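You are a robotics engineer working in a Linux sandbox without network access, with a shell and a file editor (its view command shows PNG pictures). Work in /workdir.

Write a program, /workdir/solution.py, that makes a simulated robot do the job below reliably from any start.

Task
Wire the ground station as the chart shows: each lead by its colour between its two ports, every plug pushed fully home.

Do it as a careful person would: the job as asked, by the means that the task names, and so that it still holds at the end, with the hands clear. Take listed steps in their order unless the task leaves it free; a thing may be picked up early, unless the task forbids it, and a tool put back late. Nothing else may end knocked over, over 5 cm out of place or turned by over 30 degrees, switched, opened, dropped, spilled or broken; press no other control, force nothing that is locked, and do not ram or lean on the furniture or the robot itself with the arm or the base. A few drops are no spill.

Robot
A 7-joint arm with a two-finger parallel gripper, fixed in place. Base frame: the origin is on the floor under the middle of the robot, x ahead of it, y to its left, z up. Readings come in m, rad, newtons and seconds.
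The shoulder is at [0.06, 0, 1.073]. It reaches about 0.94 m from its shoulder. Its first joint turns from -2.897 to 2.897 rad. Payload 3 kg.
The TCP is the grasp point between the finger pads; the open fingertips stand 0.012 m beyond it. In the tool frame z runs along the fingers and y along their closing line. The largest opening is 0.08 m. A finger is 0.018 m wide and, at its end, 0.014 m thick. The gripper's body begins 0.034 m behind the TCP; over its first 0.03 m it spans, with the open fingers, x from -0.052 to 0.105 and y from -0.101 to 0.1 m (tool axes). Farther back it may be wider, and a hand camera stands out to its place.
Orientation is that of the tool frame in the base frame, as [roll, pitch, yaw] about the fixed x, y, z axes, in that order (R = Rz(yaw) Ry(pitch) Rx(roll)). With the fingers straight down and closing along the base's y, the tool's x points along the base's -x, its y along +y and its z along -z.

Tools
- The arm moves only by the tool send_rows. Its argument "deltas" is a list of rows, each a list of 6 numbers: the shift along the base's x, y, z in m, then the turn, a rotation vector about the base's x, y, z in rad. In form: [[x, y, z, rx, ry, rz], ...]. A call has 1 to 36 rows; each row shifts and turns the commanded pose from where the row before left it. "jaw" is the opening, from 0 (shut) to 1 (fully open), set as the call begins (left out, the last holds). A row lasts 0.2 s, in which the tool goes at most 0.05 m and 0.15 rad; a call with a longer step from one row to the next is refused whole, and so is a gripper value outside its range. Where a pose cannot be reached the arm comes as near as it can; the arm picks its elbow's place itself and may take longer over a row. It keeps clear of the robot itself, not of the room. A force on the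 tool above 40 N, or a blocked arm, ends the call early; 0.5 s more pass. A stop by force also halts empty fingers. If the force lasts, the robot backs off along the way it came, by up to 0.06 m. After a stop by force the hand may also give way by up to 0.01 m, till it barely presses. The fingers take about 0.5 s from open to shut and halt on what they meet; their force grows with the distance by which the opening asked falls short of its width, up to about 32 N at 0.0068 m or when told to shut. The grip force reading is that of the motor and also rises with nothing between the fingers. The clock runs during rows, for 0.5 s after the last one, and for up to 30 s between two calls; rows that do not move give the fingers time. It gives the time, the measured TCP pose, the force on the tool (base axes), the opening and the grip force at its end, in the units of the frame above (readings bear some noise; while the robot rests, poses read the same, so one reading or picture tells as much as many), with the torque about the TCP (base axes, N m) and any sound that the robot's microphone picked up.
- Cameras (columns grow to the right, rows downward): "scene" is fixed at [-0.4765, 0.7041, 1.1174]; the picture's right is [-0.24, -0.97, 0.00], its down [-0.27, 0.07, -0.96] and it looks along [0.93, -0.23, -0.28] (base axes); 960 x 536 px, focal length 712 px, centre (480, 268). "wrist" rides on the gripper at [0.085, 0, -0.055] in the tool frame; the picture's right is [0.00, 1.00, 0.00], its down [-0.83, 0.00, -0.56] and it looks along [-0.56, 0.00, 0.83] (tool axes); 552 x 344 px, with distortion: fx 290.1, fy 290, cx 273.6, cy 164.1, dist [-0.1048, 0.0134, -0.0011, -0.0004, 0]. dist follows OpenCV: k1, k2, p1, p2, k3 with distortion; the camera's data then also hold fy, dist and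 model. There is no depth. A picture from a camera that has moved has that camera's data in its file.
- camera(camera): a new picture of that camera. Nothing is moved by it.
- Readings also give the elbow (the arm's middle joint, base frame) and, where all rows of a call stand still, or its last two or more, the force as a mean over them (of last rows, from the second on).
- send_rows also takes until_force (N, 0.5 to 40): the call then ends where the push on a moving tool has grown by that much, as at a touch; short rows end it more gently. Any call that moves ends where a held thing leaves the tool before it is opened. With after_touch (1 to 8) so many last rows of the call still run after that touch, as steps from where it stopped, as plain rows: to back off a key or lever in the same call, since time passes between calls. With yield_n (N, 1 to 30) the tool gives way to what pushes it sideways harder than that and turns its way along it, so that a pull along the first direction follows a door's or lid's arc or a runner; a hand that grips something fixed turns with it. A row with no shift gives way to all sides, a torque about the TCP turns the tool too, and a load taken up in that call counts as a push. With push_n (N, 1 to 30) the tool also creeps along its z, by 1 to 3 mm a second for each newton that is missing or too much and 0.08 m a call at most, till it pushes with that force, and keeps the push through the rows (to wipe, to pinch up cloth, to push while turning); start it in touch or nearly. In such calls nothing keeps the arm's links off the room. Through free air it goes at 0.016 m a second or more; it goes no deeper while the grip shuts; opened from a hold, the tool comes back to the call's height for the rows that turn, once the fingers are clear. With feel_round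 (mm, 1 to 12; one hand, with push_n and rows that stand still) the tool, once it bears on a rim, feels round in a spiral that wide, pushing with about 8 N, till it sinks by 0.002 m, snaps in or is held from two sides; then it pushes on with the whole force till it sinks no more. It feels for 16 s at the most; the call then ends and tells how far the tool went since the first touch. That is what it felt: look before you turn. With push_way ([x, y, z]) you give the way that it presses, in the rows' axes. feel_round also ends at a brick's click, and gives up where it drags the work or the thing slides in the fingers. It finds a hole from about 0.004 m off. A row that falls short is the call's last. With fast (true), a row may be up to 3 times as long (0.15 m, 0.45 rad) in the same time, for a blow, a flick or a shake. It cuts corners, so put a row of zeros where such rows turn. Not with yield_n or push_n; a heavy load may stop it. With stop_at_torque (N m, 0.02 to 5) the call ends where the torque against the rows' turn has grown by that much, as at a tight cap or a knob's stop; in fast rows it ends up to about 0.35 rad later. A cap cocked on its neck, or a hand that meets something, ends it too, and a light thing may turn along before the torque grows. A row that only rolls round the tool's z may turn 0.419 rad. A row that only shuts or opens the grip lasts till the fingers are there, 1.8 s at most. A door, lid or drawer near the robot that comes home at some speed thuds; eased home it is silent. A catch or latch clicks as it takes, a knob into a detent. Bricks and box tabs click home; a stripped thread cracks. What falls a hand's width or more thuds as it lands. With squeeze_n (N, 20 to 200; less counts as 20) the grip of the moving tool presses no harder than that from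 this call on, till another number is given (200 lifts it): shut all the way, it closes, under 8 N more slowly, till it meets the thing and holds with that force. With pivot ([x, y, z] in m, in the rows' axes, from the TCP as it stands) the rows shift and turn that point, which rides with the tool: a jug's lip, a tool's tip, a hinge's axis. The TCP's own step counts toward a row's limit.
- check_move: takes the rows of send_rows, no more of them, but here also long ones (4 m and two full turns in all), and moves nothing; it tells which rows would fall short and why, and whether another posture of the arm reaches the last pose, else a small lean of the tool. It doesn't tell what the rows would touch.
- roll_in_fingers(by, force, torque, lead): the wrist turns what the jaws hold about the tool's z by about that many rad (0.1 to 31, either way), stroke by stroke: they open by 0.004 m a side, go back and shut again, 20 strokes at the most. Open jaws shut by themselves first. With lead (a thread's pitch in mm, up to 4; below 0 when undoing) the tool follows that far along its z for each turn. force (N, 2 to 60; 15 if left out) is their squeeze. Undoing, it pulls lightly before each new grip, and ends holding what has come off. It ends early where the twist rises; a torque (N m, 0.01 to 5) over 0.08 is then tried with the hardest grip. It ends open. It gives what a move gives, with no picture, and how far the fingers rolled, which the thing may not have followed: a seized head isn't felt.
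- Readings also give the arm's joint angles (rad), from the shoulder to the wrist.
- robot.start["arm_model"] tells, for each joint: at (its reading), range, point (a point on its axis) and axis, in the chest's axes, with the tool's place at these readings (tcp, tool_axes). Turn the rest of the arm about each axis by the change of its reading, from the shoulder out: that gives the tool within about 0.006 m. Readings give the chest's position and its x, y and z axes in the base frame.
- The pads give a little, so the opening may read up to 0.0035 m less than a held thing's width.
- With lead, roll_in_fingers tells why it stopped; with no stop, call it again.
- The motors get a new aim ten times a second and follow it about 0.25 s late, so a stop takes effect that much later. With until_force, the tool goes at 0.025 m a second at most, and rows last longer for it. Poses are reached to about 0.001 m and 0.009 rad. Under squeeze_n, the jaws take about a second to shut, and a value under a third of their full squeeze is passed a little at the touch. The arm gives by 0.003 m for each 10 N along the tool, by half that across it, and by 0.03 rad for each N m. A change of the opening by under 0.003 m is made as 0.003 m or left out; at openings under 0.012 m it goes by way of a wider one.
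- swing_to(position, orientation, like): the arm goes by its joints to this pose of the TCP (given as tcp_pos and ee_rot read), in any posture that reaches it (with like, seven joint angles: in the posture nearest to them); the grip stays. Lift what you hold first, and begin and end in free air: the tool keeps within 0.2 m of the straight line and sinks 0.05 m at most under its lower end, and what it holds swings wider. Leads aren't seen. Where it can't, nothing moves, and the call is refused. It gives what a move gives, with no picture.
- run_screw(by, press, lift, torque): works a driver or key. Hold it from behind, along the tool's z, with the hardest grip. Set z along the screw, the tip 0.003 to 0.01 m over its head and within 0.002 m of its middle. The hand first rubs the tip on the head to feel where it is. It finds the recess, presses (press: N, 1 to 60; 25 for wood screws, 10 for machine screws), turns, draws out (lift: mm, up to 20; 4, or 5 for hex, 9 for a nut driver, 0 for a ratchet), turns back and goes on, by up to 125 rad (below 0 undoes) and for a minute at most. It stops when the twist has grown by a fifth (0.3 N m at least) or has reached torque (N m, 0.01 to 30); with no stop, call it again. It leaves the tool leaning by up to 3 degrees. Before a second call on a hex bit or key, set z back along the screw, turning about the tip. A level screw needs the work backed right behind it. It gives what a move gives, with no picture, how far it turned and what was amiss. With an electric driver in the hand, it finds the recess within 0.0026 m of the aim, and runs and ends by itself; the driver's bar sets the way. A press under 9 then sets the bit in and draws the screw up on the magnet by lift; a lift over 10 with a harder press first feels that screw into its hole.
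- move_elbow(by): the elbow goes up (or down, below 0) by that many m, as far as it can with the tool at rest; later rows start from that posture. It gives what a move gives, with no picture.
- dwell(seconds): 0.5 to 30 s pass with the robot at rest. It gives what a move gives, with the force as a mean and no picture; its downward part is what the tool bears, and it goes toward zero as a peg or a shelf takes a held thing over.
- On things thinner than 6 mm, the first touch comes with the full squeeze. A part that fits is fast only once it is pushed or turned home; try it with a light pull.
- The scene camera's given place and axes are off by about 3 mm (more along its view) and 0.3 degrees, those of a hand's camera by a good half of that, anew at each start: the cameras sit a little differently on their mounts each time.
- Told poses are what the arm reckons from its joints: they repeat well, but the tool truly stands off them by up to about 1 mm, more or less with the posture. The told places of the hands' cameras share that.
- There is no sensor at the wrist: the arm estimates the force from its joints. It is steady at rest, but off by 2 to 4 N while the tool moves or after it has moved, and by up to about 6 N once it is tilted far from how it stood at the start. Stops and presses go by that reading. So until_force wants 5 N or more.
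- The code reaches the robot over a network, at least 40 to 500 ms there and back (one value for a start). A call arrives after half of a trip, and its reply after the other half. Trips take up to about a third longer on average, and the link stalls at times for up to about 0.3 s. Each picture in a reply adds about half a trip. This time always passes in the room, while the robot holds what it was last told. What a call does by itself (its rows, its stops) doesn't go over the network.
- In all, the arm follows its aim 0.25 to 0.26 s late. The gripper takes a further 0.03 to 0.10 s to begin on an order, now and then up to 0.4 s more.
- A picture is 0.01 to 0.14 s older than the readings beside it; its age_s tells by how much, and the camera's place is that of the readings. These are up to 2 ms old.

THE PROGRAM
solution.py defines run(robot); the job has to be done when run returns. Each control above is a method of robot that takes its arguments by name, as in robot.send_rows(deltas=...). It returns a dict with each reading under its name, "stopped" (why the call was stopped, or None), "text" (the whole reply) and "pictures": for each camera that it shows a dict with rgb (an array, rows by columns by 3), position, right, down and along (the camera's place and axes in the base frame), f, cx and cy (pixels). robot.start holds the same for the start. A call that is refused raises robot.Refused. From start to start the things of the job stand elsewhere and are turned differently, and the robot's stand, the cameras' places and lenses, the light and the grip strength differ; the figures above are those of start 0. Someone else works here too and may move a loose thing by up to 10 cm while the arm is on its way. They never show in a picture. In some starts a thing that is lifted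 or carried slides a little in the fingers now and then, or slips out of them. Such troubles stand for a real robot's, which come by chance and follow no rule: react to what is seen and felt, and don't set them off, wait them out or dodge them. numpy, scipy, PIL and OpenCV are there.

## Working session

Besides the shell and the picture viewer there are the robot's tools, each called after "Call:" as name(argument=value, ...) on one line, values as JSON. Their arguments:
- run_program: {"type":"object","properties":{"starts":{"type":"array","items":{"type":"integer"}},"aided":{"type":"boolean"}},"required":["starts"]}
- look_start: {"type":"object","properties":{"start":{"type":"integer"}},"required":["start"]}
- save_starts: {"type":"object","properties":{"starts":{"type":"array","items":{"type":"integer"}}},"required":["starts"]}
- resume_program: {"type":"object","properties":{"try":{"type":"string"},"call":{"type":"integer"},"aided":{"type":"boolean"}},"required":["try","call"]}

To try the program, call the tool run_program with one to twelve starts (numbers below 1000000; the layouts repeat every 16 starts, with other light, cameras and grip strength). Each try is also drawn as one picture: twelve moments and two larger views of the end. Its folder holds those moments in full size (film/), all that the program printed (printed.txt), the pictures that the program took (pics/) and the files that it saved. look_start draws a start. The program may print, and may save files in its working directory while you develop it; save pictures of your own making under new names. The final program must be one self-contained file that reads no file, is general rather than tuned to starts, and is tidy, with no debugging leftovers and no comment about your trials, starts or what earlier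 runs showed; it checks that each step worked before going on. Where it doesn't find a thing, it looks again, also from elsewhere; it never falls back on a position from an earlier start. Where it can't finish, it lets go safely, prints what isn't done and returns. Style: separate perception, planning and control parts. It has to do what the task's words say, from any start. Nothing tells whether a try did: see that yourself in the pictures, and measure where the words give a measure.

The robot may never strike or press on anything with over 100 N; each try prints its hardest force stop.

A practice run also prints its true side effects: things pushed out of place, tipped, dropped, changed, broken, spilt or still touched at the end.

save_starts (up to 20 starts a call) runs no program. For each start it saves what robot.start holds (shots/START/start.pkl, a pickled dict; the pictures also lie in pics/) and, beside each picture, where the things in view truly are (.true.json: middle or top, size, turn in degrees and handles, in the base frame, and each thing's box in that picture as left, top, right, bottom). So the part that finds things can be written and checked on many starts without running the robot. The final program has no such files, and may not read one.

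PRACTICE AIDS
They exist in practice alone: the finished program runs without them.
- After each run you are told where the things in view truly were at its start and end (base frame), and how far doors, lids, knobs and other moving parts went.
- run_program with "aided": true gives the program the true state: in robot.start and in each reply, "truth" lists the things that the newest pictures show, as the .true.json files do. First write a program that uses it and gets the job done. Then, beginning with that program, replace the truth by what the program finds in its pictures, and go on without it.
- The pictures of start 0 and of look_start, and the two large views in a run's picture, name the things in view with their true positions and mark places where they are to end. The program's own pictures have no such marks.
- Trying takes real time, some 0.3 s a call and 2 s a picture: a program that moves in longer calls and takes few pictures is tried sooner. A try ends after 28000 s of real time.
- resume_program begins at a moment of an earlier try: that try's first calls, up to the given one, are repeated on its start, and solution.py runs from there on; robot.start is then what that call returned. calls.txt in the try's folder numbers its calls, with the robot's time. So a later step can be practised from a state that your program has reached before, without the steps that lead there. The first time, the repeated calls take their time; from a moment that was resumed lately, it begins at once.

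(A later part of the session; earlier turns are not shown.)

```bash
cd /workdir && cat src/b_station.py; cat dev/closeups.py dev/steps.py dev/odd.sh
```

```text
# ======================================================================================
# Perception: the station
# ======================================================================================

@dataclass(frozen=True)
class Port:
    name: str
    centre: np.ndarray
    yaw: float
    pin: float


@dataclass
class Station:
    """The four devices, each as the frame at the foot of its face's middle."""
    stands: list

    @classmethod
    def in_row(cls, row):
        return cls([Stand(row.at(kind.middle, 0, 0), row.yaw) for kind in DEVICE_TYPES])

    @property
    def bench_z(self):
        return self.stands[0].origin[2]

    @cached_property
    def ports(self):
        return [Port(f"{kind.name} {label}", stand.at(offset, 0, PORT_HEIGHT), stand.yaw, pin)
                for kind, stand in zip(DEVICE_TYPES, self.stands) for label, offset, pin in kind.ports]

    @cached_property
    def row(self):
        first, last = self.ports[0].centre, self.ports[-1].centre
        ahead = np.cross(UP, last - first)
        return Stand(first - PORT_HEIGHT * UP, np.arctan2(ahead[1], ahead[0]))


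def case_masks(rgb):
    """Where the picture is blue, red and dark grey, with the lettering closed over."""
    smooth = cv2.medianBlur(rgb, 5).astype(np.float32) + 4
    r, g, b = np.moveaxis(smooth, 2, 0)
    masks = ((b > 1.5 * r) & (b > 1.15 * g), (r > 1.9 * g) & (g < 1.3 * b),
             (smooth.max(2) < 1.35 * smooth.min(2)) & (g < 130))
    return np.dstack([cv2.morphologyEx(m.astype(np.uint8), cv2.MORPH_CLOSE, np.ones((9, 9))) for m in masks])


def row_template():
    """Footprint samples (right, ahead, shade, weight) about the hub's middle: cases count, their rims count against."""
    samples = []
    for kind in DEVICE_TYPES:
        for right, ahead in itertools.product(np.arange(-0.08, 0.081, 0.008), np.arange(-0.012, 0.1, 0.008)):
            if abs(right) < kind.width / 2 + 0.012 and ahead < kind.depth + 0.012:
                inside = abs(right) < kind.width / 2 and 0 < ahead < kind.depth
                samples.append((kind.middle - DEVICE_TYPES[1].middle + right, ahead - 0.04, kind.shade,
                                1.0 if inside else -0.7))
    return np.array(samples)


def find_row(view):
    """The row of devices, to a centimetre or two, from any picture that shows it; None if it isn't there."""
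    cell = 0.004
    ticks = np.arange(-1.2, 1.2, cell)
    x, y = np.meshgrid(ticks, ticks)
    masks = case_masks(view.rgb)
    footprint = np.minimum.reduce([view.sample(masks, np.dstack([x, y, np.full_like(x, USUAL_BENCH_Z + h)]),
                                               cv2.INTER_NEAREST) for h in (0.004, 0.035, 0.064)])
    footprint = cv2.GaussianBlur(footprint.astype(np.float32), (0, 0), 1.5)
    right, ahead, shade, weight = row_template().T
    shift_x, shift_y = (s.reshape(-1, 1) for s in np.meshgrid(np.arange(-8, 9), np.arange(-8, 9)))
    red = cv2.blur(footprint[..., 1], (19, 19))
    best_score, best = 0.25, None
    for _ in range(3):
        j, i = np.unravel_index(red.argmax(), red.shape)
        red[max(j - 30, 0):j + 30, max(i - 30, 0):i + 30] = 0
        for yaw in np.radians(np.arange(-180, 180, 2)):
            cols = i + shift_x + np.rint((right * np.sin(yaw) + ahead * np.cos(yaw)) / cell).astype(int)
            rows = j + shift_y + np.rint((ahead * np.sin(yaw) - right * np.cos(yaw)) / cell).astype(int)
            found = footprint[rows.clip(0, len(ticks) - 1), cols.clip(0, len(ticks) - 1), shade.astype(int)]
            scores = found @ weight / (weight > 0).sum()
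            k = scores.argmax()
            if scores[k] > best_score:
                hub = np.array([ticks[i] + shift_x[k, 0] * cell, ticks[j] + shift_y[k, 0] * cell, USUAL_BENCH_Z])
                best_score, best = scores[k], Stand(Stand(hub, yaw).at(-DEVICE_TYPES[1].middle, 0.04, 0), yaw)
    return best


def ring_response(view, stand, right, reach, step):
    """How like a port's rings the face looks, within reach of a place on it; rows run downward."""
    half = int(0.009 / step)
    ticks = np.arange(-half, half + 1) * step
    radius = np.hypot(*np.meshgrid(ticks, ticks))
    rings = np.exp(-((radius - 0.00725) / 0.0009) ** 2) + 0.4 * np.exp(-((radius - 0.003) / 0.0009) ** 2)
    span = half + int(reach / step)
    across, down = np.meshgrid(np.arange(-span, span + 1) * step, np.arange(-span, span + 1) * step)
    patch = view.sample(view.rgb[..., 1].astype(np.float32), stand.at(right + across, 0, PORT_HEIGHT - down),
                        cv2.INTER_CUBIC)
    return cv2.matchTemplate(patch, rings.astype(np.float32), cv2.TM_CCOEFF_NORMED)


def response_peak(response, step):
    """The best match as (score, shift to the right, shift upward)."""
    _, score, _, (col, row) = cv2.minMaxLoc(response)
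    return score, (col - (response.shape[1] - 1) / 2) * step, ((response.shape[0] - 1) / 2 - row) * step


def place_devices(view, row):
    """The devices by their patterns of rings in a picture of the whole row; a faint one goes by the others."""
    shifts, step = {}, 0.0005
    for kind in DEVICE_TYPES:
        best_score = 0.42
        for out in np.arange(-0.02, 0.021, 0.008):
            stand = Stand(row.at(kind.middle, out, 0), row.yaw)
            response = np.mean([ring_response(view, stand, offset, 0.02, step) for _, offset, _ in kind.ports], 0)
            score, right, up = response_peak(response[len(response) // 2 - 12:len(response) // 2 + 13], step)
            if score > best_score:
                middle = view.on_level(view.project(stand.at(right, 0, PORT_HEIGHT + up)), row.origin[2] + PORT_HEIGHT)
                best_score, shifts[kind.middle] = score, middle - row.at(kind.middle, 0, PORT_HEIGHT)
    if len(shifts) < 2:
        return Station.in_row(row)
    slope, base = np.polyfit(list(shifts), list(shifts.values()), 1)
    origins = [row.at(k.middle, 0, 0) + shifts.get(k.middle, base + slope * k.middle) for k in DEVICE_TYPES]
    yaw = Station([Stand(origin, row.yaw) for origin in origins]).row.yaw
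    return Station([Stand(origin, yaw) for origin in origins])


def sight_rings(view, station, reach):
    """The pixel of every port's rings that the view shows whole, by the port's number."""
    sightings, step = {}, 0.0001
    hidden = cv2.dilate(finger_mask(view), np.ones((3, 3)))
    for number, port in enumerate(station.ports):
        face = Stand(port.centre - PORT_HEIGHT * UP, port.yaw)
        corners = face.at(*box_corners((-0.008, 0, PORT_HEIGHT - 0.008), (0.008, 0, PORT_HEIGHT + 0.008)).T)
        to_port = port.centre - view.position
        if (unit(to_port) @ face.ahead < 0.5 or np.linalg.norm(to_port) > 0.5
                or not all(view.shows(c, 4) for c in corners) or view.sample(hidden, corners[None]).any()):
            continue
        score, right, up = response_peak(ring_response(view, face, 0, reach, step), step)
        if score > 0.6 and max(abs(right), abs(up)) < reach - 2 * step:
            sightings[number] = view.project(face.at(right, 0, PORT_HEIGHT + up))
    return sightings


def pad_seams(view):
    """The ends of the four edges, two on each finger, where the black pad meets the grey finger."""
    pose, opening = view.hand
    rear = [(-0.0092, opening / 2 + 0.0094, up) for up in (-0.007, 0.005)]
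    top = [(forward, opening / 2 + 0.0071, 0.0077) for forward in (-0.005, 0.005)]
    return pose.position + np.vstack([[rear, top], np.array([rear, top]) * (1, -1, 1)]) @ pose.axes.T


def sight_seams(view):
    """Each pad seam as a pixel on it and its normal in the picture."""
    grey, steps = view.rgb.astype(np.float32).mean(2), np.arange(-18, 18, 0.1)
    seams = []
    for start, end in view.project(pad_seams(view)):
        normal = unit(np.array([end[1] - start[1], start[0] - end[0]]))
        normal *= np.sign(normal[0] * (start[0] - view.centre[0]))
        pixels = np.linspace(start, end, 25)[:, None] + steps[:, None] * normal
        profile = map_coordinates(grey, [pixels[..., 1], pixels[..., 0]], order=1).mean(0)
        seams.append(((start + end) / 2 + steps[gaussian_filter1d(profile, 8, order=1).argmax()] * normal, normal))
    return np.array(seams)


def adjust(views, station, mount, reach):
    """Fits the devices, the bench's height and the wrist camera's mount to the rings and fingers in raw views.

    Returns the station, the mount and how often each port was seen.
    """
    sightings = [sight_rings(view.corrected(mount), station, reach) for view in views]
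    on_seams, normals = np.median([sight_seams(view.corrected(mount)) for view in views], 0).swapaxes(0, 1)

    def unpack(v):
        stands = [Stand(np.array([x, y, v[6]]), yaw) for x, y, yaw in v[7:19].reshape(4, 3)]
        return Station(stands), v[:6], v[19:].reshape(-1, 3)

    def residuals(v):
        fitted, fitted_mount, arm_errors = unpack(v)
        centres = np.array([port.centre for port in fitted.ports])
        seams = views[0].corrected(fitted_mount).project(pad_seams(views[0]).mean(1))
        parts = [fitted_mount[:3] / 0.002, fitted_mount[3:] / 0.004, arm_errors.ravel() / 0.0004,
                 wrap(v[9:19:3] - fitted.row.yaw) / 0.03, ((seams - on_seams) * normals).sum(1) / 0.4]
        for view, seen, error in zip(views, sightings, arm_errors):
            if seen:
                pixels = view.corrected(fitted_mount).project(centres[list(seen)] - error)
                parts.append((pixels - np.array(list(seen.values()))).ravel() / 0.2)
        return np.concatenate(parts)

    first = np.concatenate([mount, [station.bench_z]] + [[*s.origin[:2], s.yaw] for s in station.stands]
                           + [np.zeros(3 * len(views))])
    fit = least_squares(residuals, first, loss="soft_l1", f_scale=2.0, x_scale=0.001, max_nfev=30)
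    fitted, fitted_mount, _ = unpack(fit.x)
    return fitted, fitted_mount, [sum(n in seen for seen in sightings) for n in range(len(station.ports))]


def finger_mask(view):
    """Where the fingers stand in a wrist picture."""
    mask = np.zeros(view.rgb.shape[:2], np.uint8)
    pose, opening = view.hand
    sections = ((-0.0100, 0.0, 0.0150), (0.008, 0.0, 0.0165), (0.009, 0.007, 0.018), (0.040, 0.018, 0.042))
    for side, pair in itertools.product((-1, 1), zip(sections, sections[1:])):
        corners = np.array([(forward, side * (opening / 2 + left), up)
                            for up, inner, outer in pair for left in (inner, outer) for forward in (-0.0098, 0.0098)])
        paint_hull(mask, view, pose.position + corners @ pose.axes.T)
    return mask

import sys,glob
from PIL import Image, ImageDraw
runs=sorted(glob.glob(f'/workdir/runs/{sys.argv[1]}_start*'))
W,H=330,170
M=Image.new('RGB',(W*4,H*len(runs)))
for r,run in enumerate(runs):
    for c,f in enumerate(sorted(glob.glob(run+'/pics/*_wrist.png'),key=lambda s:int(s.split('/')[-1].split('_')[0]))[-4:]):
        im=Image.open(f).convert('RGB').rotate(180).crop((111,70,441,240))
        if c==0: ImageDraw.Draw(im).text((3,3),run.split('/')[-1],fill=(255,0,255))
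        M.paste(im,(c*W,r*H))
M.save('/tmp/m.png')
import sys,glob,json,numpy as np,cv2
sys.path.insert(0,'/workdir')
sys.dont_write_bytecode=True
import solution as S
for run in sorted(r for p in sys.argv[1:] for r in glob.glob(f'/workdir/runs/{p}_start*')):
    calls=[l.split() for l in open(run+'/calls.txt') if l[0].isdigit()]
    cams=[(int(c[0]),float(c[1])) for c in calls if c[3]=='camera']
    pics=sorted(glob.glob(run+'/pics/*_wrist.json'),key=lambda s:int(s.split('/')[-1].split('_')[0]))[1:]
    assert len(pics)==len(cams),(len(pics),len(cams))
    out=[];since=0
    for k in range(10,len(cams)-1):
        j=json.load(open(pics[k])); z=j['position'][2]-0.74
        if z<0.2 and k<len(cams)-4:
            rgb=cv2.imread(pics[k][:-4]+'png')[...,::-1]
            v=S.View.of(dict(j,rgb=rgb))
            tool=v.axes@np.array([[0,1,0],[-0.83,0,-0.56],[-0.56,0,0.83]])
            tcp=v.position-tool@np.array([0.085,0,-0.055])
            u,w=np.rint(v.project(np.append(tcp[:2],0.75))).astype(int)
            r,g,b=np.median(rgb[max(w-4,0):w+5,u-3:u+4].reshape(-1,3),0)+1
            c='R' if r>1.9*g else 'B' if b>1.5*r else 'G' if g>1.3*r else 'Y' if g>1.9*b else 'W' if b>0.8*r else '?'
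            out.append(f"{'' if since==4 else '['+str(since)+']'}{c}{cams[k+1][0]-cams[k][0]-1}@{pics[k].split('/')[-1].split('_')[0]}"); since=0
        else: since+=1
    print(run[-3:],len(out),' '.join(out),since)
#!/bin/bash
cd /workdir
dev/brief.sh $(cd runs; ls -d $1*) | sed 's/ NOTE swing \[[^]]*\] None//g' | grep -v "p20\* OK g-\?[0-9.]*$" | grep -v "None c[0-9.]* NOTE rest \[[^]]*\] *\(HOIST\)\? *$" | grep -v '^$' | cut -c1-200
```

Call:
run_program(starts=[272,273,274,275,276,277,278,279])

```text
start 272: the program ran to its end; ended at 962 s after 423 calls; force stops 0; side effects: none; picture: runs/041_start272/film.png
truly, at the start (base frame, m): red lead middle [0.127, 0.741, 0.743]; red plug middle [0.238, 0.794, 0.746], turned -78.0 degrees; red plug middle [0.25, 0.736, 0.746], turned -78.0 degrees; white lead middle [0.247, 0.607, 0.743]; white plug middle [0.339, 0.693, 0.746], turned -61.0 degrees; white plug middle [0.368, 0.64, 0.746], turned -61.0 degrees; green lead middle [0.322, 0.484, 0.743]; green plug middle [0.412, 0.568, 0.746], turned -61.0 degrees; green plug middle [0.441, 0.516, 0.746], turned -61.0 degrees; yellow lead middle [0.313, 0.341, 0.741]; yellow plug middle [0.37, 0.452, 0.746], turned -41.0 degrees; yellow plug middle [0.415, 0.413, 0.746], turned -41.0 degrees; blue lead middle [0.53, 0.271, 0.743]; blue plug middle [0.614, 0.362, 0.746], turned -57.0 degrees; blue plug middle [0.646, 0.311, 0.746], turned -57.0 degrees
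truly, at the end (base frame, m): red lead middle [0.499, 0.466, 0.767]; red plug middle [0.658, 0.432, 0.776], turned -45.0 degrees; red plug middle [0.463, 0.627, 0.776], turned -45.0 degrees; white lead middle [0.563, 0.378, 0.767]; white plug middle [0.694, 0.399, 0.776], turned -45.0 degrees; white plug middle [0.589, 0.504, 0.776], turned 91.0 degrees; green lead middle [0.267, 0.66, 0.755]; green plug middle [0.302, 0.788, 0.776], turned -45.0 degrees; green plug middle [0.398, 0.692, 0.775], turned -45.0 degrees; yellow lead middle [0.386, 0.587, 0.758]; yellow plug middle [0.337, 0.756, 0.776], turned -45.0 degrees; yellow plug middle [0.556, 0.537, 0.776], turned -45.0 degrees; blue lead middle [0.396, 0.531, 0.756]; blue plug middle [0.43, 0.66, 0.776], turned -45.0 degrees; blue plug middle [0.522, 0.567, 0.775], turned -45.0 degrees
All five leads are wired as the chart shows.

start 273: the program ran to its end; ended at 946 s after 459 calls; force stops 0; side effects: none; picture: runs/041_start273/film.png
truly, at the start (base frame, m): red lead middle [0.153, 0.617, 0.743]; red plug middle [0.259, 0.681, 0.746], turned -73.0 degrees; red plug middle [0.276, 0.623, 0.746], turned -73.0 degrees; white lead middle [0.25, 0.504, 0.743]; white plug middle [0.359, 0.568, 0.746], turned -73.0 degrees; white plug middle [0.376, 0.511, 0.746], turned -73.0 degrees; green lead middle [0.358, 0.406, 0.743]; green plug middle [0.435, 0.503, 0.746], turned -52.0 degrees; green plug middle [0.471, 0.455, 0.746], turned -52.0 degrees; yellow lead middle [0.438, 0.269, 0.744]; yellow plug middle [0.466, 0.39, 0.746], turned -31.0 degrees; yellow plug middle [0.519, 0.366, 0.746], turned -29.0 degrees; blue lead middle [0.47, 0.233, 0.744]; blue plug middle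 [0.584, 0.285, 0.746], turned -78.0 degrees; blue plug middle [0.589, 0.23, 0.746], turned -74.0 degrees
truly, at the end (base frame, m): red lead middle [0.499, 0.398, 0.767]; red plug middle [0.658, 0.361, 0.776], turned -45.0 degrees; red plug middle [0.463, 0.556, 0.776], turned -45.0 degrees; white lead middle [0.563, 0.307, 0.767]; white plug middle [0.694, 0.329, 0.776], turned -45.0 degrees; white plug middle [0.589, 0.433, 0.776], turned 159.0 degrees; green lead middle [0.27, 0.588, 0.754]; green plug middle [0.302, 0.717, 0.776], turned -45.0 degrees; green plug middle [0.398, 0.621, 0.776], turned -45.0 degrees; yellow lead middle [0.387, 0.516, 0.762]; yellow plug middle [0.556, 0.466, 0.776], turned 135.0 degrees; yellow plug middle [0.337, 0.685, 0.776], turned -45.0 degrees; blue lead middle [0.394, 0.461, 0.759]; blue plug middle [0.43, 0.589, 0.776], turned -45.0 degrees; blue plug middle [0.522, 0.497, 0.776], turned -45.0 degrees
All five leads are wired as the chart shows.

start 274: the program ran to its end; ended at 851 s after 411 calls; force stops 0; side effects: none; picture: runs/041_start274/film.png
truly, at the start (base frame, m): red lead middle [0.0, 0.548, 0.744]; red plug middle [0.085, 0.64, 0.746], turned -56.0 degrees; red plug middle [0.115, 0.587, 0.747], turned -56.0 degrees; white lead middle [0.107, 0.541, 0.743]; white plug middle [0.213, 0.608, 0.746], turned -72.0 degrees; white plug middle [0.233, 0.551, 0.746], turned -72.0 degrees; green lead middle [0.226, 0.358, 0.743]; green plug middle [0.249, 0.479, 0.746], turned -25.0 degrees; green plug middle [0.303, 0.454, 0.746], turned -25.0 degrees; yellow lead middle [0.301, 0.316, 0.743]; yellow plug middle [0.347, 0.433, 0.746], turned -35.0 degrees; yellow plug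 middle [0.396, 0.398, 0.746], turned -35.0 degrees; blue lead middle [0.405, 0.199, 0.743]; blue plug middle [0.495, 0.284, 0.746], turned -61.0 degrees; blue plug middle [0.524, 0.231, 0.746], turned -61.0 degrees
truly, at the end (base frame, m): red lead middle [0.355, 0.397, 0.766]; red plug middle [0.517, 0.361, 0.776], turned -45.0 degrees; red plug middle [0.321, 0.556, 0.776], turned -145.0 degrees; white lead middle [0.42, 0.297, 0.756]; white plug middle [0.448, 0.433, 0.776], turned -45.0 degrees; white plug middle [0.552, 0.329, 0.776], turned -45.0 degrees; green lead middle [0.126, 0.59, 0.756]; green plug middle [0.16, 0.718, 0.776], turned -45.0 degrees; green plug middle [0.256, 0.621, 0.776], turned -45.0 degrees; yellow lead middle [0.245, 0.516, 0.759]; yellow plug middle [0.196, 0.685, 0.776], turned -45.0 degrees; yellow plug middle [0.415, 0.466, 0.776], turned -45.0 degrees; blue lead middle [0.254, 0.462, 0.755]; blue plug middle [0.289, 0.589, 0.776], turned -45.0 degrees; blue plug middle [0.381, 0.497, 0.776], turned -45.0 degrees
All five leads are wired as the chart shows.

start 275: the program ran to its end; ended at 985 s after 408 calls; force stops 0; side effects: none; picture: runs/041_start275/film.png
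truly, at the start (base frame, m): red lead middle [0.239, 0.616, 0.743]; red plug middle [0.333, 0.696, 0.746], turned -64.0 degrees; red plug middle [0.359, 0.643, 0.746], turned -64.0 degrees; white lead middle [0.394, 0.389, 0.743]; white plug middle [0.428, 0.511, 0.746], turned -28.0 degrees; white plug middle [0.477, 0.48, 0.746], turned -31.0 degrees; green lead middle [0.477, 0.352, 0.744]; green plug middle [0.555, 0.448, 0.746], turned -51.0 degrees; green plug middle [0.59, 0.402, 0.746], turned -56.0 degrees; yellow lead middle [0.542, 0.321, 0.743]; yellow plug middle [0.646, 0.39, 0.746], turned -71.0 degrees; yellow plug middle [0.666, 0.333, 0.746], turned -70.0 degrees; blue lead middle [0.542, 0.156, 0.743]; blue plug middle [0.633, 0.239, 0.746], turned -62.0 degrees; blue plug middle [0.662, 0.187, 0.746], turned -62.0 degrees
truly, at the end (base frame, m): red lead middle [0.605, 0.363, 0.767]; red plug middle [0.764, 0.326, 0.776], turned -45.0 degrees; red plug middle [0.569, 0.521, 0.776], turned -45.0 degrees; white lead middle [0.667, 0.261, 0.757]; white plug middle [0.695, 0.398, 0.776], turned -45.0 degrees; white plug middle [0.8, 0.293, 0.776], turned -45.0 degrees; green lead middle [0.373, 0.555, 0.754]; green plug middle [0.408, 0.682, 0.776], turned -45.0 degrees; green plug middle [0.504, 0.586, 0.775], turned -45.0 degrees; yellow lead middle [0.492, 0.481, 0.758]; yellow plug middle [0.443, 0.65, 0.776], turned -45.0 degrees; yellow plug middle [0.663, 0.431, 0.776], turned -45.0 degrees; blue lead middle [0.502, 0.425, 0.757]; blue plug middle [0.537, 0.553, 0.776], turned -45.0 degrees; blue plug middle [0.628, 0.462, 0.776], turned -45.0 degrees
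All five leads are wired as the chart shows.

start 276: the program ran to its end; ended at 802 s after 407 calls; force stops 0; side effects: none; picture: runs/041_start276/film.png
truly, at the start (base frame, m): red lead middle [0.033, 0.517, 0.743]; red plug middle [0.063, 0.636, 0.746], turned -29.0 degrees; red plug middle [0.116, 0.607, 0.746], turned -29.0 degrees; white lead middle [0.137, 0.433, 0.744]; white plug middle [0.165, 0.555, 0.746], turned -24.0 degrees; white plug middle [0.219, 0.529, 0.746], turned -30.0 degrees; green lead middle [0.182, 0.392, 0.743]; green plug middle [0.245, 0.497, 0.746], turned -41.0 degrees; green plug middle [0.287, 0.456, 0.746], turned -45.0 degrees; yellow lead middle [0.309, 0.31, 0.743]; yellow plug middle [0.356, 0.427, 0.746], turned -36.0 degrees; yellow plug middle [0.404, 0.392, 0.746], turned -36.0 degrees; blue lead middle [0.345, 0.173, 0.743]; blue plug middle [0.389, 0.287, 0.746], turned -35.0 degrees; blue plug middle [0.438, 0.253, 0.746], turned -35.0 degrees
truly, at the end (base frame, m): red lead middle [0.358, 0.398, 0.767]; red plug middle [0.517, 0.361, 0.776], turned -45.0 degrees; red plug middle [0.322, 0.556, 0.776], turned -45.0 degrees; white lead middle [0.422, 0.307, 0.767]; white plug middle [0.552, 0.329, 0.776], turned -45.0 degrees; white plug middle [0.448, 0.433, 0.776], turned 132.0 degrees; green lead middle [0.126, 0.59, 0.756]; green plug middle [0.16, 0.718, 0.776], turned -45.0 degrees; green plug middle [0.256, 0.621, 0.776], turned -45.0 degrees; yellow lead middle [0.244, 0.516, 0.759]; yellow plug middle [0.196, 0.685, 0.776], turned -45.0 degrees; yellow plug middle [0.415, 0.466, 0.776], turned -45.0 degrees; blue lead middle [0.255, 0.46, 0.757]; blue plug middle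 [0.289, 0.589, 0.776], turned -45.0 degrees; blue plug middle [0.381, 0.497, 0.776], turned -45.0 degrees
All five leads are wired as the chart shows.

start 277: the program ran to its end; ended at 984 s after 416 calls; force stops 0; side effects: none; picture: runs/041_start277/film.png
truly, at the start (base frame, m): red lead middle [0.211, 0.582, 0.743]; red plug middle [0.279, 0.686, 0.746], turned -47.0 degrees; red plug middle [0.319, 0.641, 0.746], turned -47.0 degrees; white lead middle [0.222, 0.477, 0.743]; white plug middle [0.336, 0.531, 0.746], turned -79.0 degrees; white plug middle [0.348, 0.472, 0.746], turned -79.0 degrees; green lead middle [0.366, 0.386, 0.744]; green plug middle [0.406, 0.506, 0.746], turned -31.0 degrees; green plug middle [0.457, 0.466, 0.747], turned -37.0 degrees; yellow lead middle [0.407, 0.371, 0.743]; yellow plug middle [0.505, 0.45, 0.746], turned -65.0 degrees; yellow plug middle [0.528, 0.395, 0.746], turned -60.0 degrees; blue lead middle [0.554, 0.143, 0.743]; blue plug middle [0.559, 0.266, 0.746], turned -16.0 degrees; blue plug middle [0.617, 0.249, 0.746], turned -16.0 degrees
truly, at the end (base frame, m): red lead middle [0.5, 0.398, 0.767]; red plug middle [0.658, 0.361, 0.776], turned -45.0 degrees; red plug middle [0.463, 0.556, 0.776], turned -45.0 degrees; white lead middle [0.563, 0.307, 0.767]; white plug middle [0.694, 0.329, 0.776], turned -45.0 degrees; white plug middle [0.589, 0.433, 0.776], turned -53.0 degrees; green lead middle [0.267, 0.59, 0.755]; green plug middle [0.302, 0.718, 0.776], turned -45.0 degrees; green plug middle [0.398, 0.621, 0.776], turned -45.0 degrees; yellow lead middle [0.386, 0.516, 0.759]; yellow plug middle [0.337, 0.685, 0.776], turned -45.0 degrees; yellow plug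 middle [0.556, 0.466, 0.776], turned -45.0 degrees; blue lead middle [0.397, 0.46, 0.757]; blue plug middle [0.43, 0.589, 0.776], turned -45.0 degrees; blue plug middle [0.522, 0.497, 0.776], turned -45.0 degrees
All five leads are wired as the chart shows.

start 278: the program ran to its end; ended at 965 s after 427 calls; force stops 0; side effects: none; picture: runs/041_start278/film.png
truly, at the start (base frame, m): red lead middle [0.112, 0.673, 0.743]; red plug middle [0.214, 0.743, 0.746], turned -70.0 degrees; red plug middle [0.234, 0.687, 0.746], turned -70.0 degrees; white lead middle [0.275, 0.522, 0.743]; white plug middle [0.291, 0.64, 0.746], turned -28.0 degrees; white plug middle [0.352, 0.628, 0.746], turned -25.0 degrees; green lead middle [0.265, 0.485, 0.745]; green plug middle [0.375, 0.542, 0.747], turned -79.0 degrees; green plug middle [0.389, 0.481, 0.746], turned -72.0 degrees; yellow lead middle [0.321, 0.295, 0.742]; yellow plug middle [0.338, 0.421, 0.746], turned -22.0 degrees; yellow plug middle [0.393, 0.396, 0.747], turned -19.0 degrees; blue lead middle [0.422, 0.364, 0.757]; blue plug middle [0.523, 0.424, 0.746], turned -84.0 degrees; blue plug middle [0.543, 0.372, 0.746], turned 2.0 degrees
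truly, at the end (base frame, m): red lead middle [0.429, 0.465, 0.765]; red plug middle [0.587, 0.432, 0.776], turned -45.0 degrees; red plug middle [0.392, 0.627, 0.776], turned -45.0 degrees; white lead middle [0.492, 0.378, 0.767]; white plug middle [0.623, 0.399, 0.776], turned -45.0 degrees; white plug middle [0.518, 0.504, 0.776], turned 133.0 degrees; green lead middle [0.206, 0.672, 0.756]; green plug middle [0.327, 0.692, 0.776], turned -45.0 degrees; green plug middle [0.231, 0.788, 0.776], turned -45.0 degrees; yellow lead middle [0.318, 0.586, 0.765]; yellow plug middle [0.486, 0.537, 0.776], turned 135.0 degrees; yellow plug middle [0.267, 0.756, 0.776], turned -45.0 degrees; blue lead middle [0.334, 0.536, 0.767]; blue plug middle [0.452, 0.568, 0.776], turned 127.0 degrees; blue plug middle [0.36, 0.66, 0.776], turned -45.0 degrees
All five leads are wired as the chart shows.

start 279: the program ran to its end; ended at 1005 s after 479 calls; force stops 0; side effects: none; picture: runs/041_start279/film.png
truly, at the start (base frame, m): red lead middle [0.13, 0.524, 0.743]; red plug middle [0.224, 0.604, 0.746], turned -64.0 degrees; red plug middle [0.25, 0.55, 0.746], turned -64.0 degrees; white lead middle [0.259, 0.413, 0.743]; white plug middle [0.295, 0.533, 0.746], turned -31.0 degrees; white plug middle [0.346, 0.503, 0.746], turned -31.0 degrees; green lead middle [0.367, 0.372, 0.743]; green plug middle [0.437, 0.474, 0.746], turned -49.0 degrees; green plug middle [0.476, 0.429, 0.746], turned -49.0 degrees; yellow lead middle [0.462, 0.219, 0.744]; yellow plug middle [0.459, 0.343, 0.746], turned -12.0 degrees; yellow plug middle [0.517, 0.333, 0.746], turned -14.0 degrees; blue lead middle [0.514, 0.189, 0.744]; blue plug middle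 [0.613, 0.277, 0.746], turned -57.0 degrees; blue plug middle [0.624, 0.213, 0.746], turned -57.0 degrees
truly, at the end (base frame, m): red lead middle [0.461, 0.361, 0.763]; red plug middle [0.623, 0.326, 0.776], turned -45.0 degrees; red plug middle [0.427, 0.521, 0.776], turned 70.0 degrees; white lead middle [0.537, 0.27, 0.757]; white plug middle [0.658, 0.294, 0.776], turned -45.0 degrees; white plug middle [0.553, 0.397, 0.776], turned -45.0 degrees; green lead middle [0.234, 0.553, 0.756]; green plug middle [0.266, 0.682, 0.776], turned -45.0 degrees; green plug middle [0.363, 0.586, 0.776], turned -45.0 degrees; yellow lead middle [0.361, 0.492, 0.762]; yellow plug middle [0.52, 0.43, 0.776], turned -45.0 degrees; yellow plug middle [0.302, 0.65, 0.776], turned -45.0 degrees; blue lead middle [0.368, 0.433, 0.765]; blue plug middle [0.487, 0.462, 0.776], turned 136.0 degrees; blue plug middle [0.395, 0.553, 0.776], turned -45.0 degrees
All five leads are wired as the chart shows.
```

View /tmp/m.png

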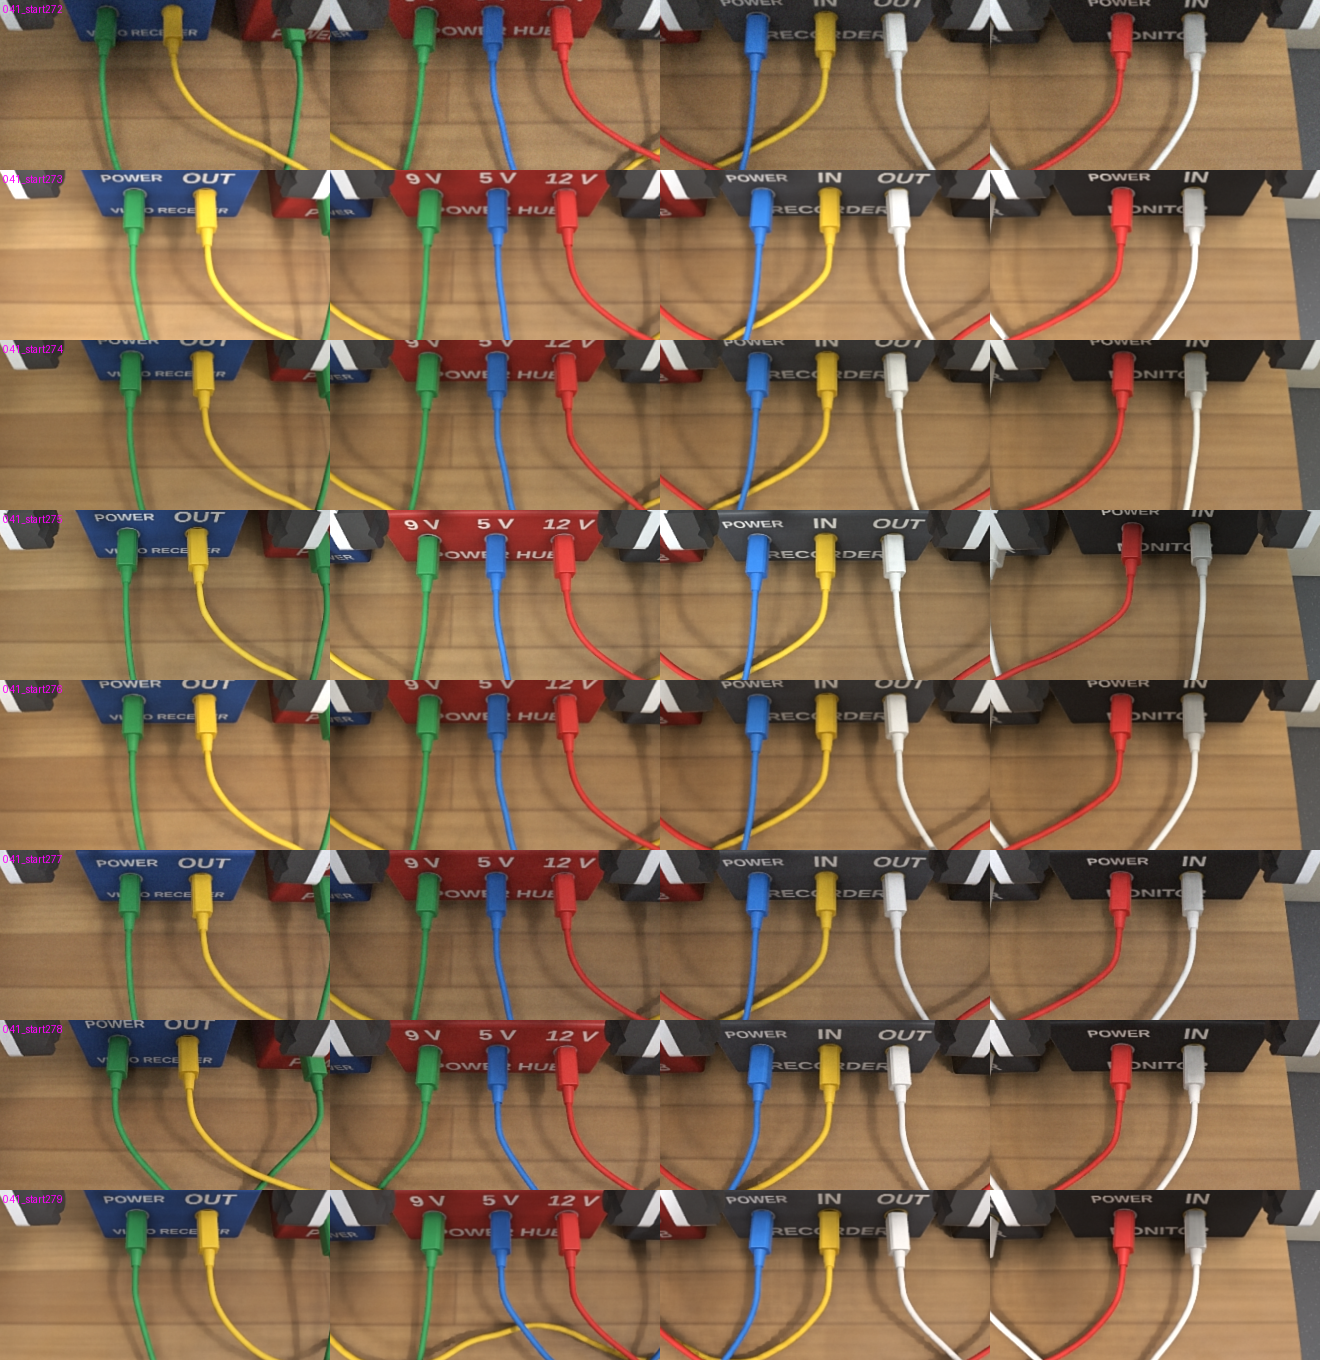

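```bash
cd /workdir && ls runs/041_start273 | head; head -5 runs/041_start273/calls.txt; awk '$1>=228 && $1<=285' runs/041_start273/calls.txt | cut -c1-220
```

```text
calls.txt
film
film.png
pics
printed.txt
solution.py
1 4.3 s send_rows
2 4.4 s camera
3 7.9 s send_rows
4 8.1 s camera
5 9.8 s send_rows
228 474.5 s send_rows
229 477.0 s send_rows
230 477.8 s send_rows
231 479.0 s send_rows
232 482.7 s send_rows
233 486.6 s send_rows
234 489.1 s send_rows
235 490.2 s send_rows
236 491.2 s send_rows
237 497.6 s send_rows
238 499.4 s send_rows
239 499.6 s camera
240 501.3 s send_rows
241 501.4 s camera
242 503.1 s send_rows
243 503.3 s camera
244 505.0 s send_rows
245 505.1 s camera
246 510.7 s send_rows
247 510.8 s camera
248 512.4 s send_rows
249 513.2 s send_rows
250 515.2 s send_rows
251 516.3 s send_rows
252 517.4 s send_rows
253 519.7 s send_rows
254 523.8 s send_rows
255 527.2 s send_rows
256 529.5 s send_rows
257 530.3 s send_rows
258 531.2 s send_rows
259 532.4 s send_rows
260 534.6 s send_rows
261 535.5 s send_rows
262 536.7 s send_rows
263 537.9 s send_rows
264 541.6 s send_rows
265 543.2 s send_rows
266 543.4 s camera
267 545.0 s send_rows
268 545.1 s camera
269 546.9 s send_rows
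270 547.0 s camera
271 548.7 s send_rows
272 548.9 s camera
273 555.4 s send_rows
274 555.6 s camera
275 557.1 s send_rows
276 558.0 s send_rows
277 558.8 s send_rows
278 560.8 s send_rows
279 561.8 s send_rows
280 563.0 s send_rows
281 565.2 s send_rows
282 578.9 s send_rows
283 580.1 s move_elbow
284 583.7 s send_rows
285 585.9 s send_rows
```

Call:
run_program(starts=[280,281,282,283,284,285,286,287])

```text
start 280: the program ran to its end; ended at 88 s after 60 calls; force stops 0; side effects: none; picture: runs/042_start280/film.png
truly, at the start (base frame, m): red lead middle [0.433, 0.198, 0.743]; red plug middle [0.556, 0.188, 0.746], turned -109.0 degrees; red plug middle [0.537, 0.131, 0.746], turned -109.0 degrees; white lead middle [0.513, 0.036, 0.743]; white plug middle [0.631, 0.079, 0.746], turned -84.0 degrees; white plug middle [0.637, 0.019, 0.746], turned -84.0 degrees; green lead middle [0.442, -0.086, 0.743]; green plug middle [0.564, -0.069, 0.746], turned -97.0 degrees; green plug middle [0.557, -0.129, 0.746], turned -97.0 degrees; yellow lead middle [0.426, -0.251, 0.744]; yellow plug middle [0.543, -0.203, 0.746], turned -83.0 degrees; yellow plug middle [0.549, -0.255, 0.746], turned -78.0 degrees; blue lead middle [0.43, -0.307, 0.744]; blue plug middle [0.553, -0.332, 0.746], turned -114.0 degrees; blue plug middle [0.523, -0.383, 0.746], turned -117.0 degrees
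truly, at the end (base frame, m): red lead middle [0.433, 0.198, 0.743]; red plug middle [0.556, 0.188, 0.746], turned -109.0 degrees; red plug middle [0.537, 0.131, 0.746], turned -109.0 degrees; white lead middle [0.513, 0.036, 0.743]; white plug middle [0.631, 0.079, 0.746], turned -84.0 degrees; white plug middle [0.637, 0.019, 0.746], turned -84.0 degrees; green lead middle [0.442, -0.086, 0.743]; green plug middle [0.564, -0.069, 0.746], turned -97.0 degrees; green plug middle [0.557, -0.129, 0.746], turned -97.0 degrees; yellow lead middle [0.426, -0.251, 0.744]; yellow plug middle [0.543, -0.203, 0.746], turned -83.0 degrees; yellow plug middle [0.549, -0.255, 0.746], turned -78.0 degrees; blue lead middle [0.43, -0.307, 0.744]; blue plug middle [0.553, -0.332, 0.746], turned -114.0 degrees; blue plug middle [0.523, -0.383, 0.746], turned -117.0 degrees
Not finished, as the ports could not be measured: no lead is plugged in.

start 281: the program ran to its end; ended at 929 s after 418 calls; force stops 0; side effects: none; picture: runs/042_start281/film.png
truly, at the start (base frame, m): red lead middle [0.13, 0.485, 0.743]; red plug middle [0.157, 0.606, 0.746], turned -25.0 degrees; red plug middle [0.209, 0.578, 0.746], turned -29.0 degrees; white lead middle [0.231, 0.497, 0.743]; white plug middle [0.293, 0.606, 0.746], turned -39.0 degrees; white plug middle [0.337, 0.565, 0.746], turned -45.0 degrees; green lead middle [0.299, 0.387, 0.743]; green plug middle [0.372, 0.486, 0.746], turned -51.0 degrees; green plug middle [0.41, 0.44, 0.746], turned -51.0 degrees; yellow lead middle [0.225, 0.294, 0.741]; yellow plug middle [0.297, 0.397, 0.747], turned -48.0 degrees; yellow plug middle [0.336, 0.352, 0.746], turned -49.0 degrees; blue lead middle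 [0.385, 0.156, 0.742]; blue plug middle [0.453, 0.259, 0.746], turned -48.0 degrees; blue plug middle [0.494, 0.214, 0.746], turned -48.0 degrees
truly, at the end (base frame, m): red lead middle [0.421, 0.393, 0.759]; red plug middle [0.392, 0.556, 0.776], turned -45.0 degrees; red plug middle [0.587, 0.361, 0.776], turned -45.0 degrees; white lead middle [0.492, 0.307, 0.767]; white plug middle [0.623, 0.329, 0.776], turned -45.0 degrees; white plug middle [0.518, 0.433, 0.776], turned 146.0 degrees; green lead middle [0.196, 0.591, 0.755]; green plug middle [0.231, 0.717, 0.775], turned -45.0 degrees; green plug middle [0.327, 0.621, 0.776], turned -45.0 degrees; yellow lead middle [0.315, 0.516, 0.759]; yellow plug middle [0.267, 0.685, 0.776], turned -45.0 degrees; yellow plug middle [0.486, 0.466, 0.776], turned -45.0 degrees; blue lead middle [0.323, 0.463, 0.756]; blue plug middle [0.36, 0.589, 0.776], turned -45.0 degrees; blue plug middle [0.452, 0.497, 0.776], turned -45.0 degrees
All five leads are wired as the chart shows.

start 282: the program ran to its end; ended at 934 s after 423 calls; force stops 0; side effects: none; picture: runs/042_start282/film.png
truly, at the start (base frame, m): red lead middle [0.125, 0.749, 0.743]; red plug middle [0.223, 0.825, 0.746], turned -67.0 degrees; red plug middle [0.247, 0.77, 0.746], turned -67.0 degrees; white lead middle [0.332, 0.513, 0.745]; white plug middle [0.343, 0.639, 0.746], turned -17.0 degrees; white plug middle [0.399, 0.617, 0.746], turned -18.0 degrees; green lead middle [0.358, 0.466, 0.743]; green plug middle [0.448, 0.55, 0.746], turned -58.0 degrees; green plug middle [0.477, 0.497, 0.746], turned -63.0 degrees; yellow lead middle [0.439, 0.364, 0.743]; yellow plug middle [0.53, 0.45,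 0.746], turned -60.0 degrees; yellow plug middle [0.56, 0.398, 0.746], turned -60.0 degrees; blue lead middle [0.5, 0.273, 0.743]; blue plug middle [0.597, 0.349, 0.746], turned -66.0 degrees; blue plug middle [0.621, 0.294, 0.746], turned -66.0 degrees
truly, at the end (base frame, m): red lead middle [0.499, 0.464, 0.765]; red plug middle [0.658, 0.432, 0.776], turned -45.0 degrees; red plug middle [0.463, 0.627, 0.775], turned -45.0 degrees; white lead middle [0.563, 0.378, 0.766]; white plug middle [0.694, 0.399, 0.776], turned -45.0 degrees; white plug middle [0.589, 0.504, 0.776], turned 53.0 degrees; green lead middle [0.269, 0.659, 0.754]; green plug middle [0.301, 0.788, 0.775], turned -45.0 degrees; green plug middle [0.398, 0.692, 0.776], turned -45.0 degrees; yellow lead middle [0.386, 0.587, 0.759]; yellow plug middle [0.337, 0.756, 0.776], turned -45.0 degrees; yellow plug middle [0.556, 0.537, 0.776], turned -45.0 degrees; blue lead middle [0.399, 0.529, 0.757]; blue plug middle [0.43, 0.66, 0.776], turned -45.0 degrees; blue plug middle [0.522, 0.568, 0.776], turned -45.0 degrees
All five leads are wired as the chart shows.

start 283: the program ran to its end; ended at 1064 s after 443 calls; force stops 0; side effects: none; picture: runs/042_start283/film.png
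truly, at the start (base frame, m): red lead middle [0.137, 0.588, 0.743]; red plug middle [0.208, 0.689, 0.746], turned -49.0 degrees; red plug middle [0.247, 0.644, 0.746], turned -49.0 degrees; white lead middle [0.337, 0.478, 0.743]; white plug middle [0.402, 0.585, 0.746], turned -45.0 degrees; white plug middle [0.445, 0.543, 0.746], turned -45.0 degrees; green lead middle [0.352, 0.448, 0.743]; green plug middle [0.415, 0.554, 0.746], turned -45.0 degrees; green plug middle [0.457, 0.511, 0.746], turned -46.0 degrees; yellow lead middle [0.371, 0.335, 0.743]; yellow plug middle [0.422, 0.45, 0.746], turned -38.0 degrees; yellow plug middle [0.469, 0.413, 0.746], turned -38.0 degrees; blue lead middle [0.498, 0.382, 0.743]; blue plug middle [0.538, 0.501, 0.746], turned -38.0 degrees; blue plug middle [0.585, 0.464, 0.746], turned -38.0 degrees
truly, at the end (base frame, m): red lead middle [0.498, 0.466, 0.767]; red plug middle [0.658, 0.432, 0.776], turned -45.0 degrees; red plug middle [0.463, 0.627, 0.776], turned -45.0 degrees; white lead middle [0.562, 0.378, 0.768]; white plug middle [0.694, 0.4, 0.776], turned -45.0 degrees; white plug middle [0.589, 0.504, 0.776], turned 126.0 degrees; green lead middle [0.268, 0.66, 0.755]; green plug middle [0.301, 0.788, 0.775], turned -45.0 degrees; green plug middle [0.398, 0.692, 0.776], turned -45.0 degrees; yellow lead middle [0.386, 0.587, 0.758]; yellow plug middle [0.337, 0.756, 0.776], turned -45.0 degrees; yellow plug middle [0.556, 0.537, 0.776], turned -45.0 degrees; blue lead middle [0.401, 0.527, 0.756]; blue plug middle [0.43, 0.66, 0.776], turned -45.0 degrees; blue plug middle [0.522, 0.568, 0.776], turned -45.0 degrees
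All five leads are wired as the chart shows.

start 284: the program ran to its end; ended at 941 s after 420 calls; force stops 0; side effects: none; picture: runs/042_start284/film.png
truly, at the start (base frame, m): red lead middle [0.148, 0.615, 0.743]; red plug middle [0.178, 0.734, 0.746], turned -28.0 degrees; red plug middle [0.231, 0.706, 0.746], turned -28.0 degrees; white lead middle [0.225, 0.484, 0.743]; white plug middle [0.257, 0.605, 0.746], turned -29.0 degrees; white plug middle [0.31, 0.577, 0.746], turned -29.0 degrees; green lead middle [0.359, 0.436, 0.743]; green plug middle [0.381, 0.557, 0.746], turned -28.0 degrees; green plug middle [0.434, 0.528, 0.746], turned -28.0 degrees; yellow lead middle [0.334, 0.327, 0.743]; yellow plug middle [0.391, 0.438, 0.746], turned -41.0 degrees; yellow plug middle [0.436, 0.399, 0.746], turned -41.0 degrees; blue lead middle [0.45, 0.2, 0.743]; blue plug middle [0.485, 0.318, 0.746], turned -31.0 degrees; blue plug middle [0.537, 0.287, 0.746], turned -31.0 degrees
truly, at the end (base frame, m): red lead middle [0.432, 0.463, 0.765]; red plug middle [0.587, 0.432, 0.776], turned -45.0 degrees; red plug middle [0.392, 0.627, 0.776], turned -45.0 degrees; white lead middle [0.491, 0.367, 0.756]; white plug middle [0.518, 0.504, 0.776], turned -45.0 degrees; white plug middle [0.622, 0.399, 0.776], turned -45.0 degrees; green lead middle [0.209, 0.658, 0.772]; green plug middle [0.327, 0.692, 0.776], turned 135.0 degrees; green plug middle [0.231, 0.788, 0.776], turned -45.0 degrees; yellow lead middle [0.315, 0.587, 0.759]; yellow plug middle [0.267, 0.756, 0.776], turned -45.0 degrees; yellow plug middle [0.486, 0.537, 0.776], turned -45.0 degrees; blue lead middle [0.326, 0.531, 0.757]; blue plug middle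 [0.36, 0.66, 0.776], turned -45.0 degrees; blue plug middle [0.452, 0.568, 0.776], turned -45.0 degrees
All five leads are wired as the chart shows.

start 285: the program ran to its end; ended at 971 s after 424 calls; force stops 0; side effects: none; picture: runs/042_start285/film.png
truly, at the start (base frame, m): red lead middle [0.189, 0.699, 0.743]; red plug middle [0.271, 0.791, 0.746], turned -56.0 degrees; red plug middle [0.305, 0.741, 0.746], turned -56.0 degrees; white lead middle [0.301, 0.552, 0.743]; white plug middle [0.382, 0.647, 0.746], turned -55.0 degrees; white plug middle [0.417, 0.598, 0.746], turned -55.0 degrees; green lead middle [0.378, 0.425, 0.743]; green plug middle [0.444, 0.529, 0.746], turned -47.0 degrees; green plug middle [0.485, 0.485, 0.746], turned -47.0 degrees; yellow lead middle [0.516, 0.301, 0.743]; yellow plug middle [0.555, 0.42, 0.746], turned -32.0 degrees; yellow plug middle [0.606, 0.388, 0.746], turned -32.0 degrees; blue lead middle [0.567, 0.209, 0.743]; blue plug middle [0.643, 0.306, 0.746], turned -52.0 degrees; blue plug middle [0.68, 0.259, 0.746], turned -52.0 degrees
truly, at the end (base frame, m): red lead middle [0.528, 0.429, 0.759]; red plug middle [0.498, 0.592, 0.776], turned -45.0 degrees; red plug middle [0.693, 0.397, 0.776], turned -45.0 degrees; white lead middle [0.599, 0.343, 0.767]; white plug middle [0.729, 0.364, 0.776], turned -45.0 degrees; white plug middle [0.624, 0.469, 0.776], turned -46.0 degrees; green lead middle [0.303, 0.625, 0.756]; green plug middle [0.337, 0.753, 0.776], turned -45.0 degrees; green plug middle [0.433, 0.657, 0.776], turned -45.0 degrees; yellow lead middle [0.421, 0.551, 0.759]; yellow plug middle [0.373, 0.72, 0.776], turned -45.0 degrees; yellow plug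 middle [0.592, 0.501, 0.776], turned -45.0 degrees; blue lead middle [0.43, 0.497, 0.756]; blue plug middle [0.466, 0.624, 0.776], turned -45.0 degrees; blue plug middle [0.558, 0.532, 0.776], turned -45.0 degrees
All five leads are wired as the chart shows.

start 286: the program ran to its end; ended at 1043 s after 450 calls; force stops 0; side effects: none; picture: runs/042_start286/film.png
truly, at the start (base frame, m): red lead middle [0.175, 0.479, 0.745]; red plug middle [0.198, 0.6, 0.746], turned -26.0 degrees; red plug middle [0.249, 0.577, 0.747], turned -23.0 degrees; white lead middle [0.202, 0.455, 0.744]; white plug middle [0.308, 0.522, 0.746], turned -72.0 degrees; white plug middle [0.327, 0.465, 0.746], turned -67.0 degrees; green lead middle [0.362, 0.268, 0.743]; green plug middle [0.361, 0.392, 0.746], turned -14.0 degrees; green plug middle [0.419, 0.377, 0.746], turned -14.0 degrees; yellow lead middle [0.486, 0.204, 0.744]; yellow plug middle [0.466, 0.329, 0.746], turned -6.0 degrees; yellow plug middle [0.526, 0.321, 0.746], turned -7.0 degrees; blue lead middle [0.471, 0.185, 0.745]; blue plug middle [0.579, 0.244, 0.747], turned -76.0 degrees; blue plug middle [0.595, 0.186, 0.746], turned -76.0 degrees
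truly, at the end (base frame, m): red lead middle [0.496, 0.323, 0.769]; red plug middle [0.658, 0.29, 0.776], turned -45.0 degrees; red plug middle [0.463, 0.486, 0.776], turned -27.0 degrees; white lead middle [0.574, 0.235, 0.76]; white plug middle [0.589, 0.363, 0.776], turned -156.0 degrees; white plug middle [0.694, 0.258, 0.776], turned -45.0 degrees; green lead middle [0.267, 0.519, 0.757]; green plug middle [0.302, 0.647, 0.776], turned -45.0 degrees; green plug middle [0.398, 0.551, 0.776], turned -45.0 degrees; yellow lead middle [0.388, 0.446, 0.768]; yellow plug middle [0.556, 0.395, 0.776], turned 135.0 degrees; yellow plug middle [0.337, 0.614, 0.776], turned -45.0 degrees; blue lead middle [0.4, 0.389, 0.768]; blue plug middle [0.43, 0.518, 0.776], turned 135.0 degrees; blue plug middle [0.522, 0.426, 0.776], turned -45.0 degrees
All five leads are wired as the chart shows.

start 287: the program ran to its end; ended at 847 s after 417 calls; force stops 0; side effects: none; picture: runs/042_start287/film.png
truly, at the start (base frame, m): red lead middle [-0.001, 0.594, 0.743]; red plug middle [0.107, 0.652, 0.746], turned -76.0 degrees; red plug middle [0.122, 0.594, 0.746], turned -76.0 degrees; white lead middle [0.188, 0.434, 0.743]; white plug middle [0.264, 0.534, 0.746], turned -51.0 degrees; white plug middle [0.302, 0.487, 0.746], turned -51.0 degrees; green lead middle [0.236, 0.3, 0.745]; green plug middle [0.286, 0.414, 0.747], turned -34.0 degrees; green plug middle [0.327, 0.381, 0.749], turned -36.0 degrees; yellow lead middle [0.288, 0.351, 0.743]; yellow plug middle [0.397, 0.414, 0.746], turned -74.0 degrees; yellow plug middle [0.413, 0.356, 0.746], turned -74.0 degrees; blue lead middle [0.402, 0.239, 0.743]; blue plug middle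 [0.479, 0.335, 0.746], turned -53.0 degrees; blue plug middle [0.515, 0.287, 0.746], turned -53.0 degrees
truly, at the end (base frame, m): red lead middle [0.392, 0.362, 0.766]; red plug middle [0.552, 0.326, 0.775], turned -45.0 degrees; red plug middle [0.357, 0.521, 0.776], turned -45.0 degrees; white lead middle [0.457, 0.271, 0.767]; white plug middle [0.588, 0.293, 0.776], turned -45.0 degrees; white plug middle [0.483, 0.398, 0.776], turned -149.0 degrees; green lead middle [0.161, 0.555, 0.755]; green plug middle [0.196, 0.682, 0.776], turned -45.0 degrees; green plug middle [0.292, 0.586, 0.776], turned -45.0 degrees; yellow lead middle [0.28, 0.48, 0.758]; yellow plug middle [0.231, 0.65, 0.776], turned -45.0 degrees; yellow plug middle [0.45, 0.431, 0.776], turned -45.0 degrees; blue lead middle [0.291, 0.424, 0.756]; blue plug middle [0.324, 0.553, 0.776], turned -45.0 degrees; blue plug middle [0.416, 0.462, 0.776], turned -45.0 degrees
All five leads are wired as the chart shows.
```

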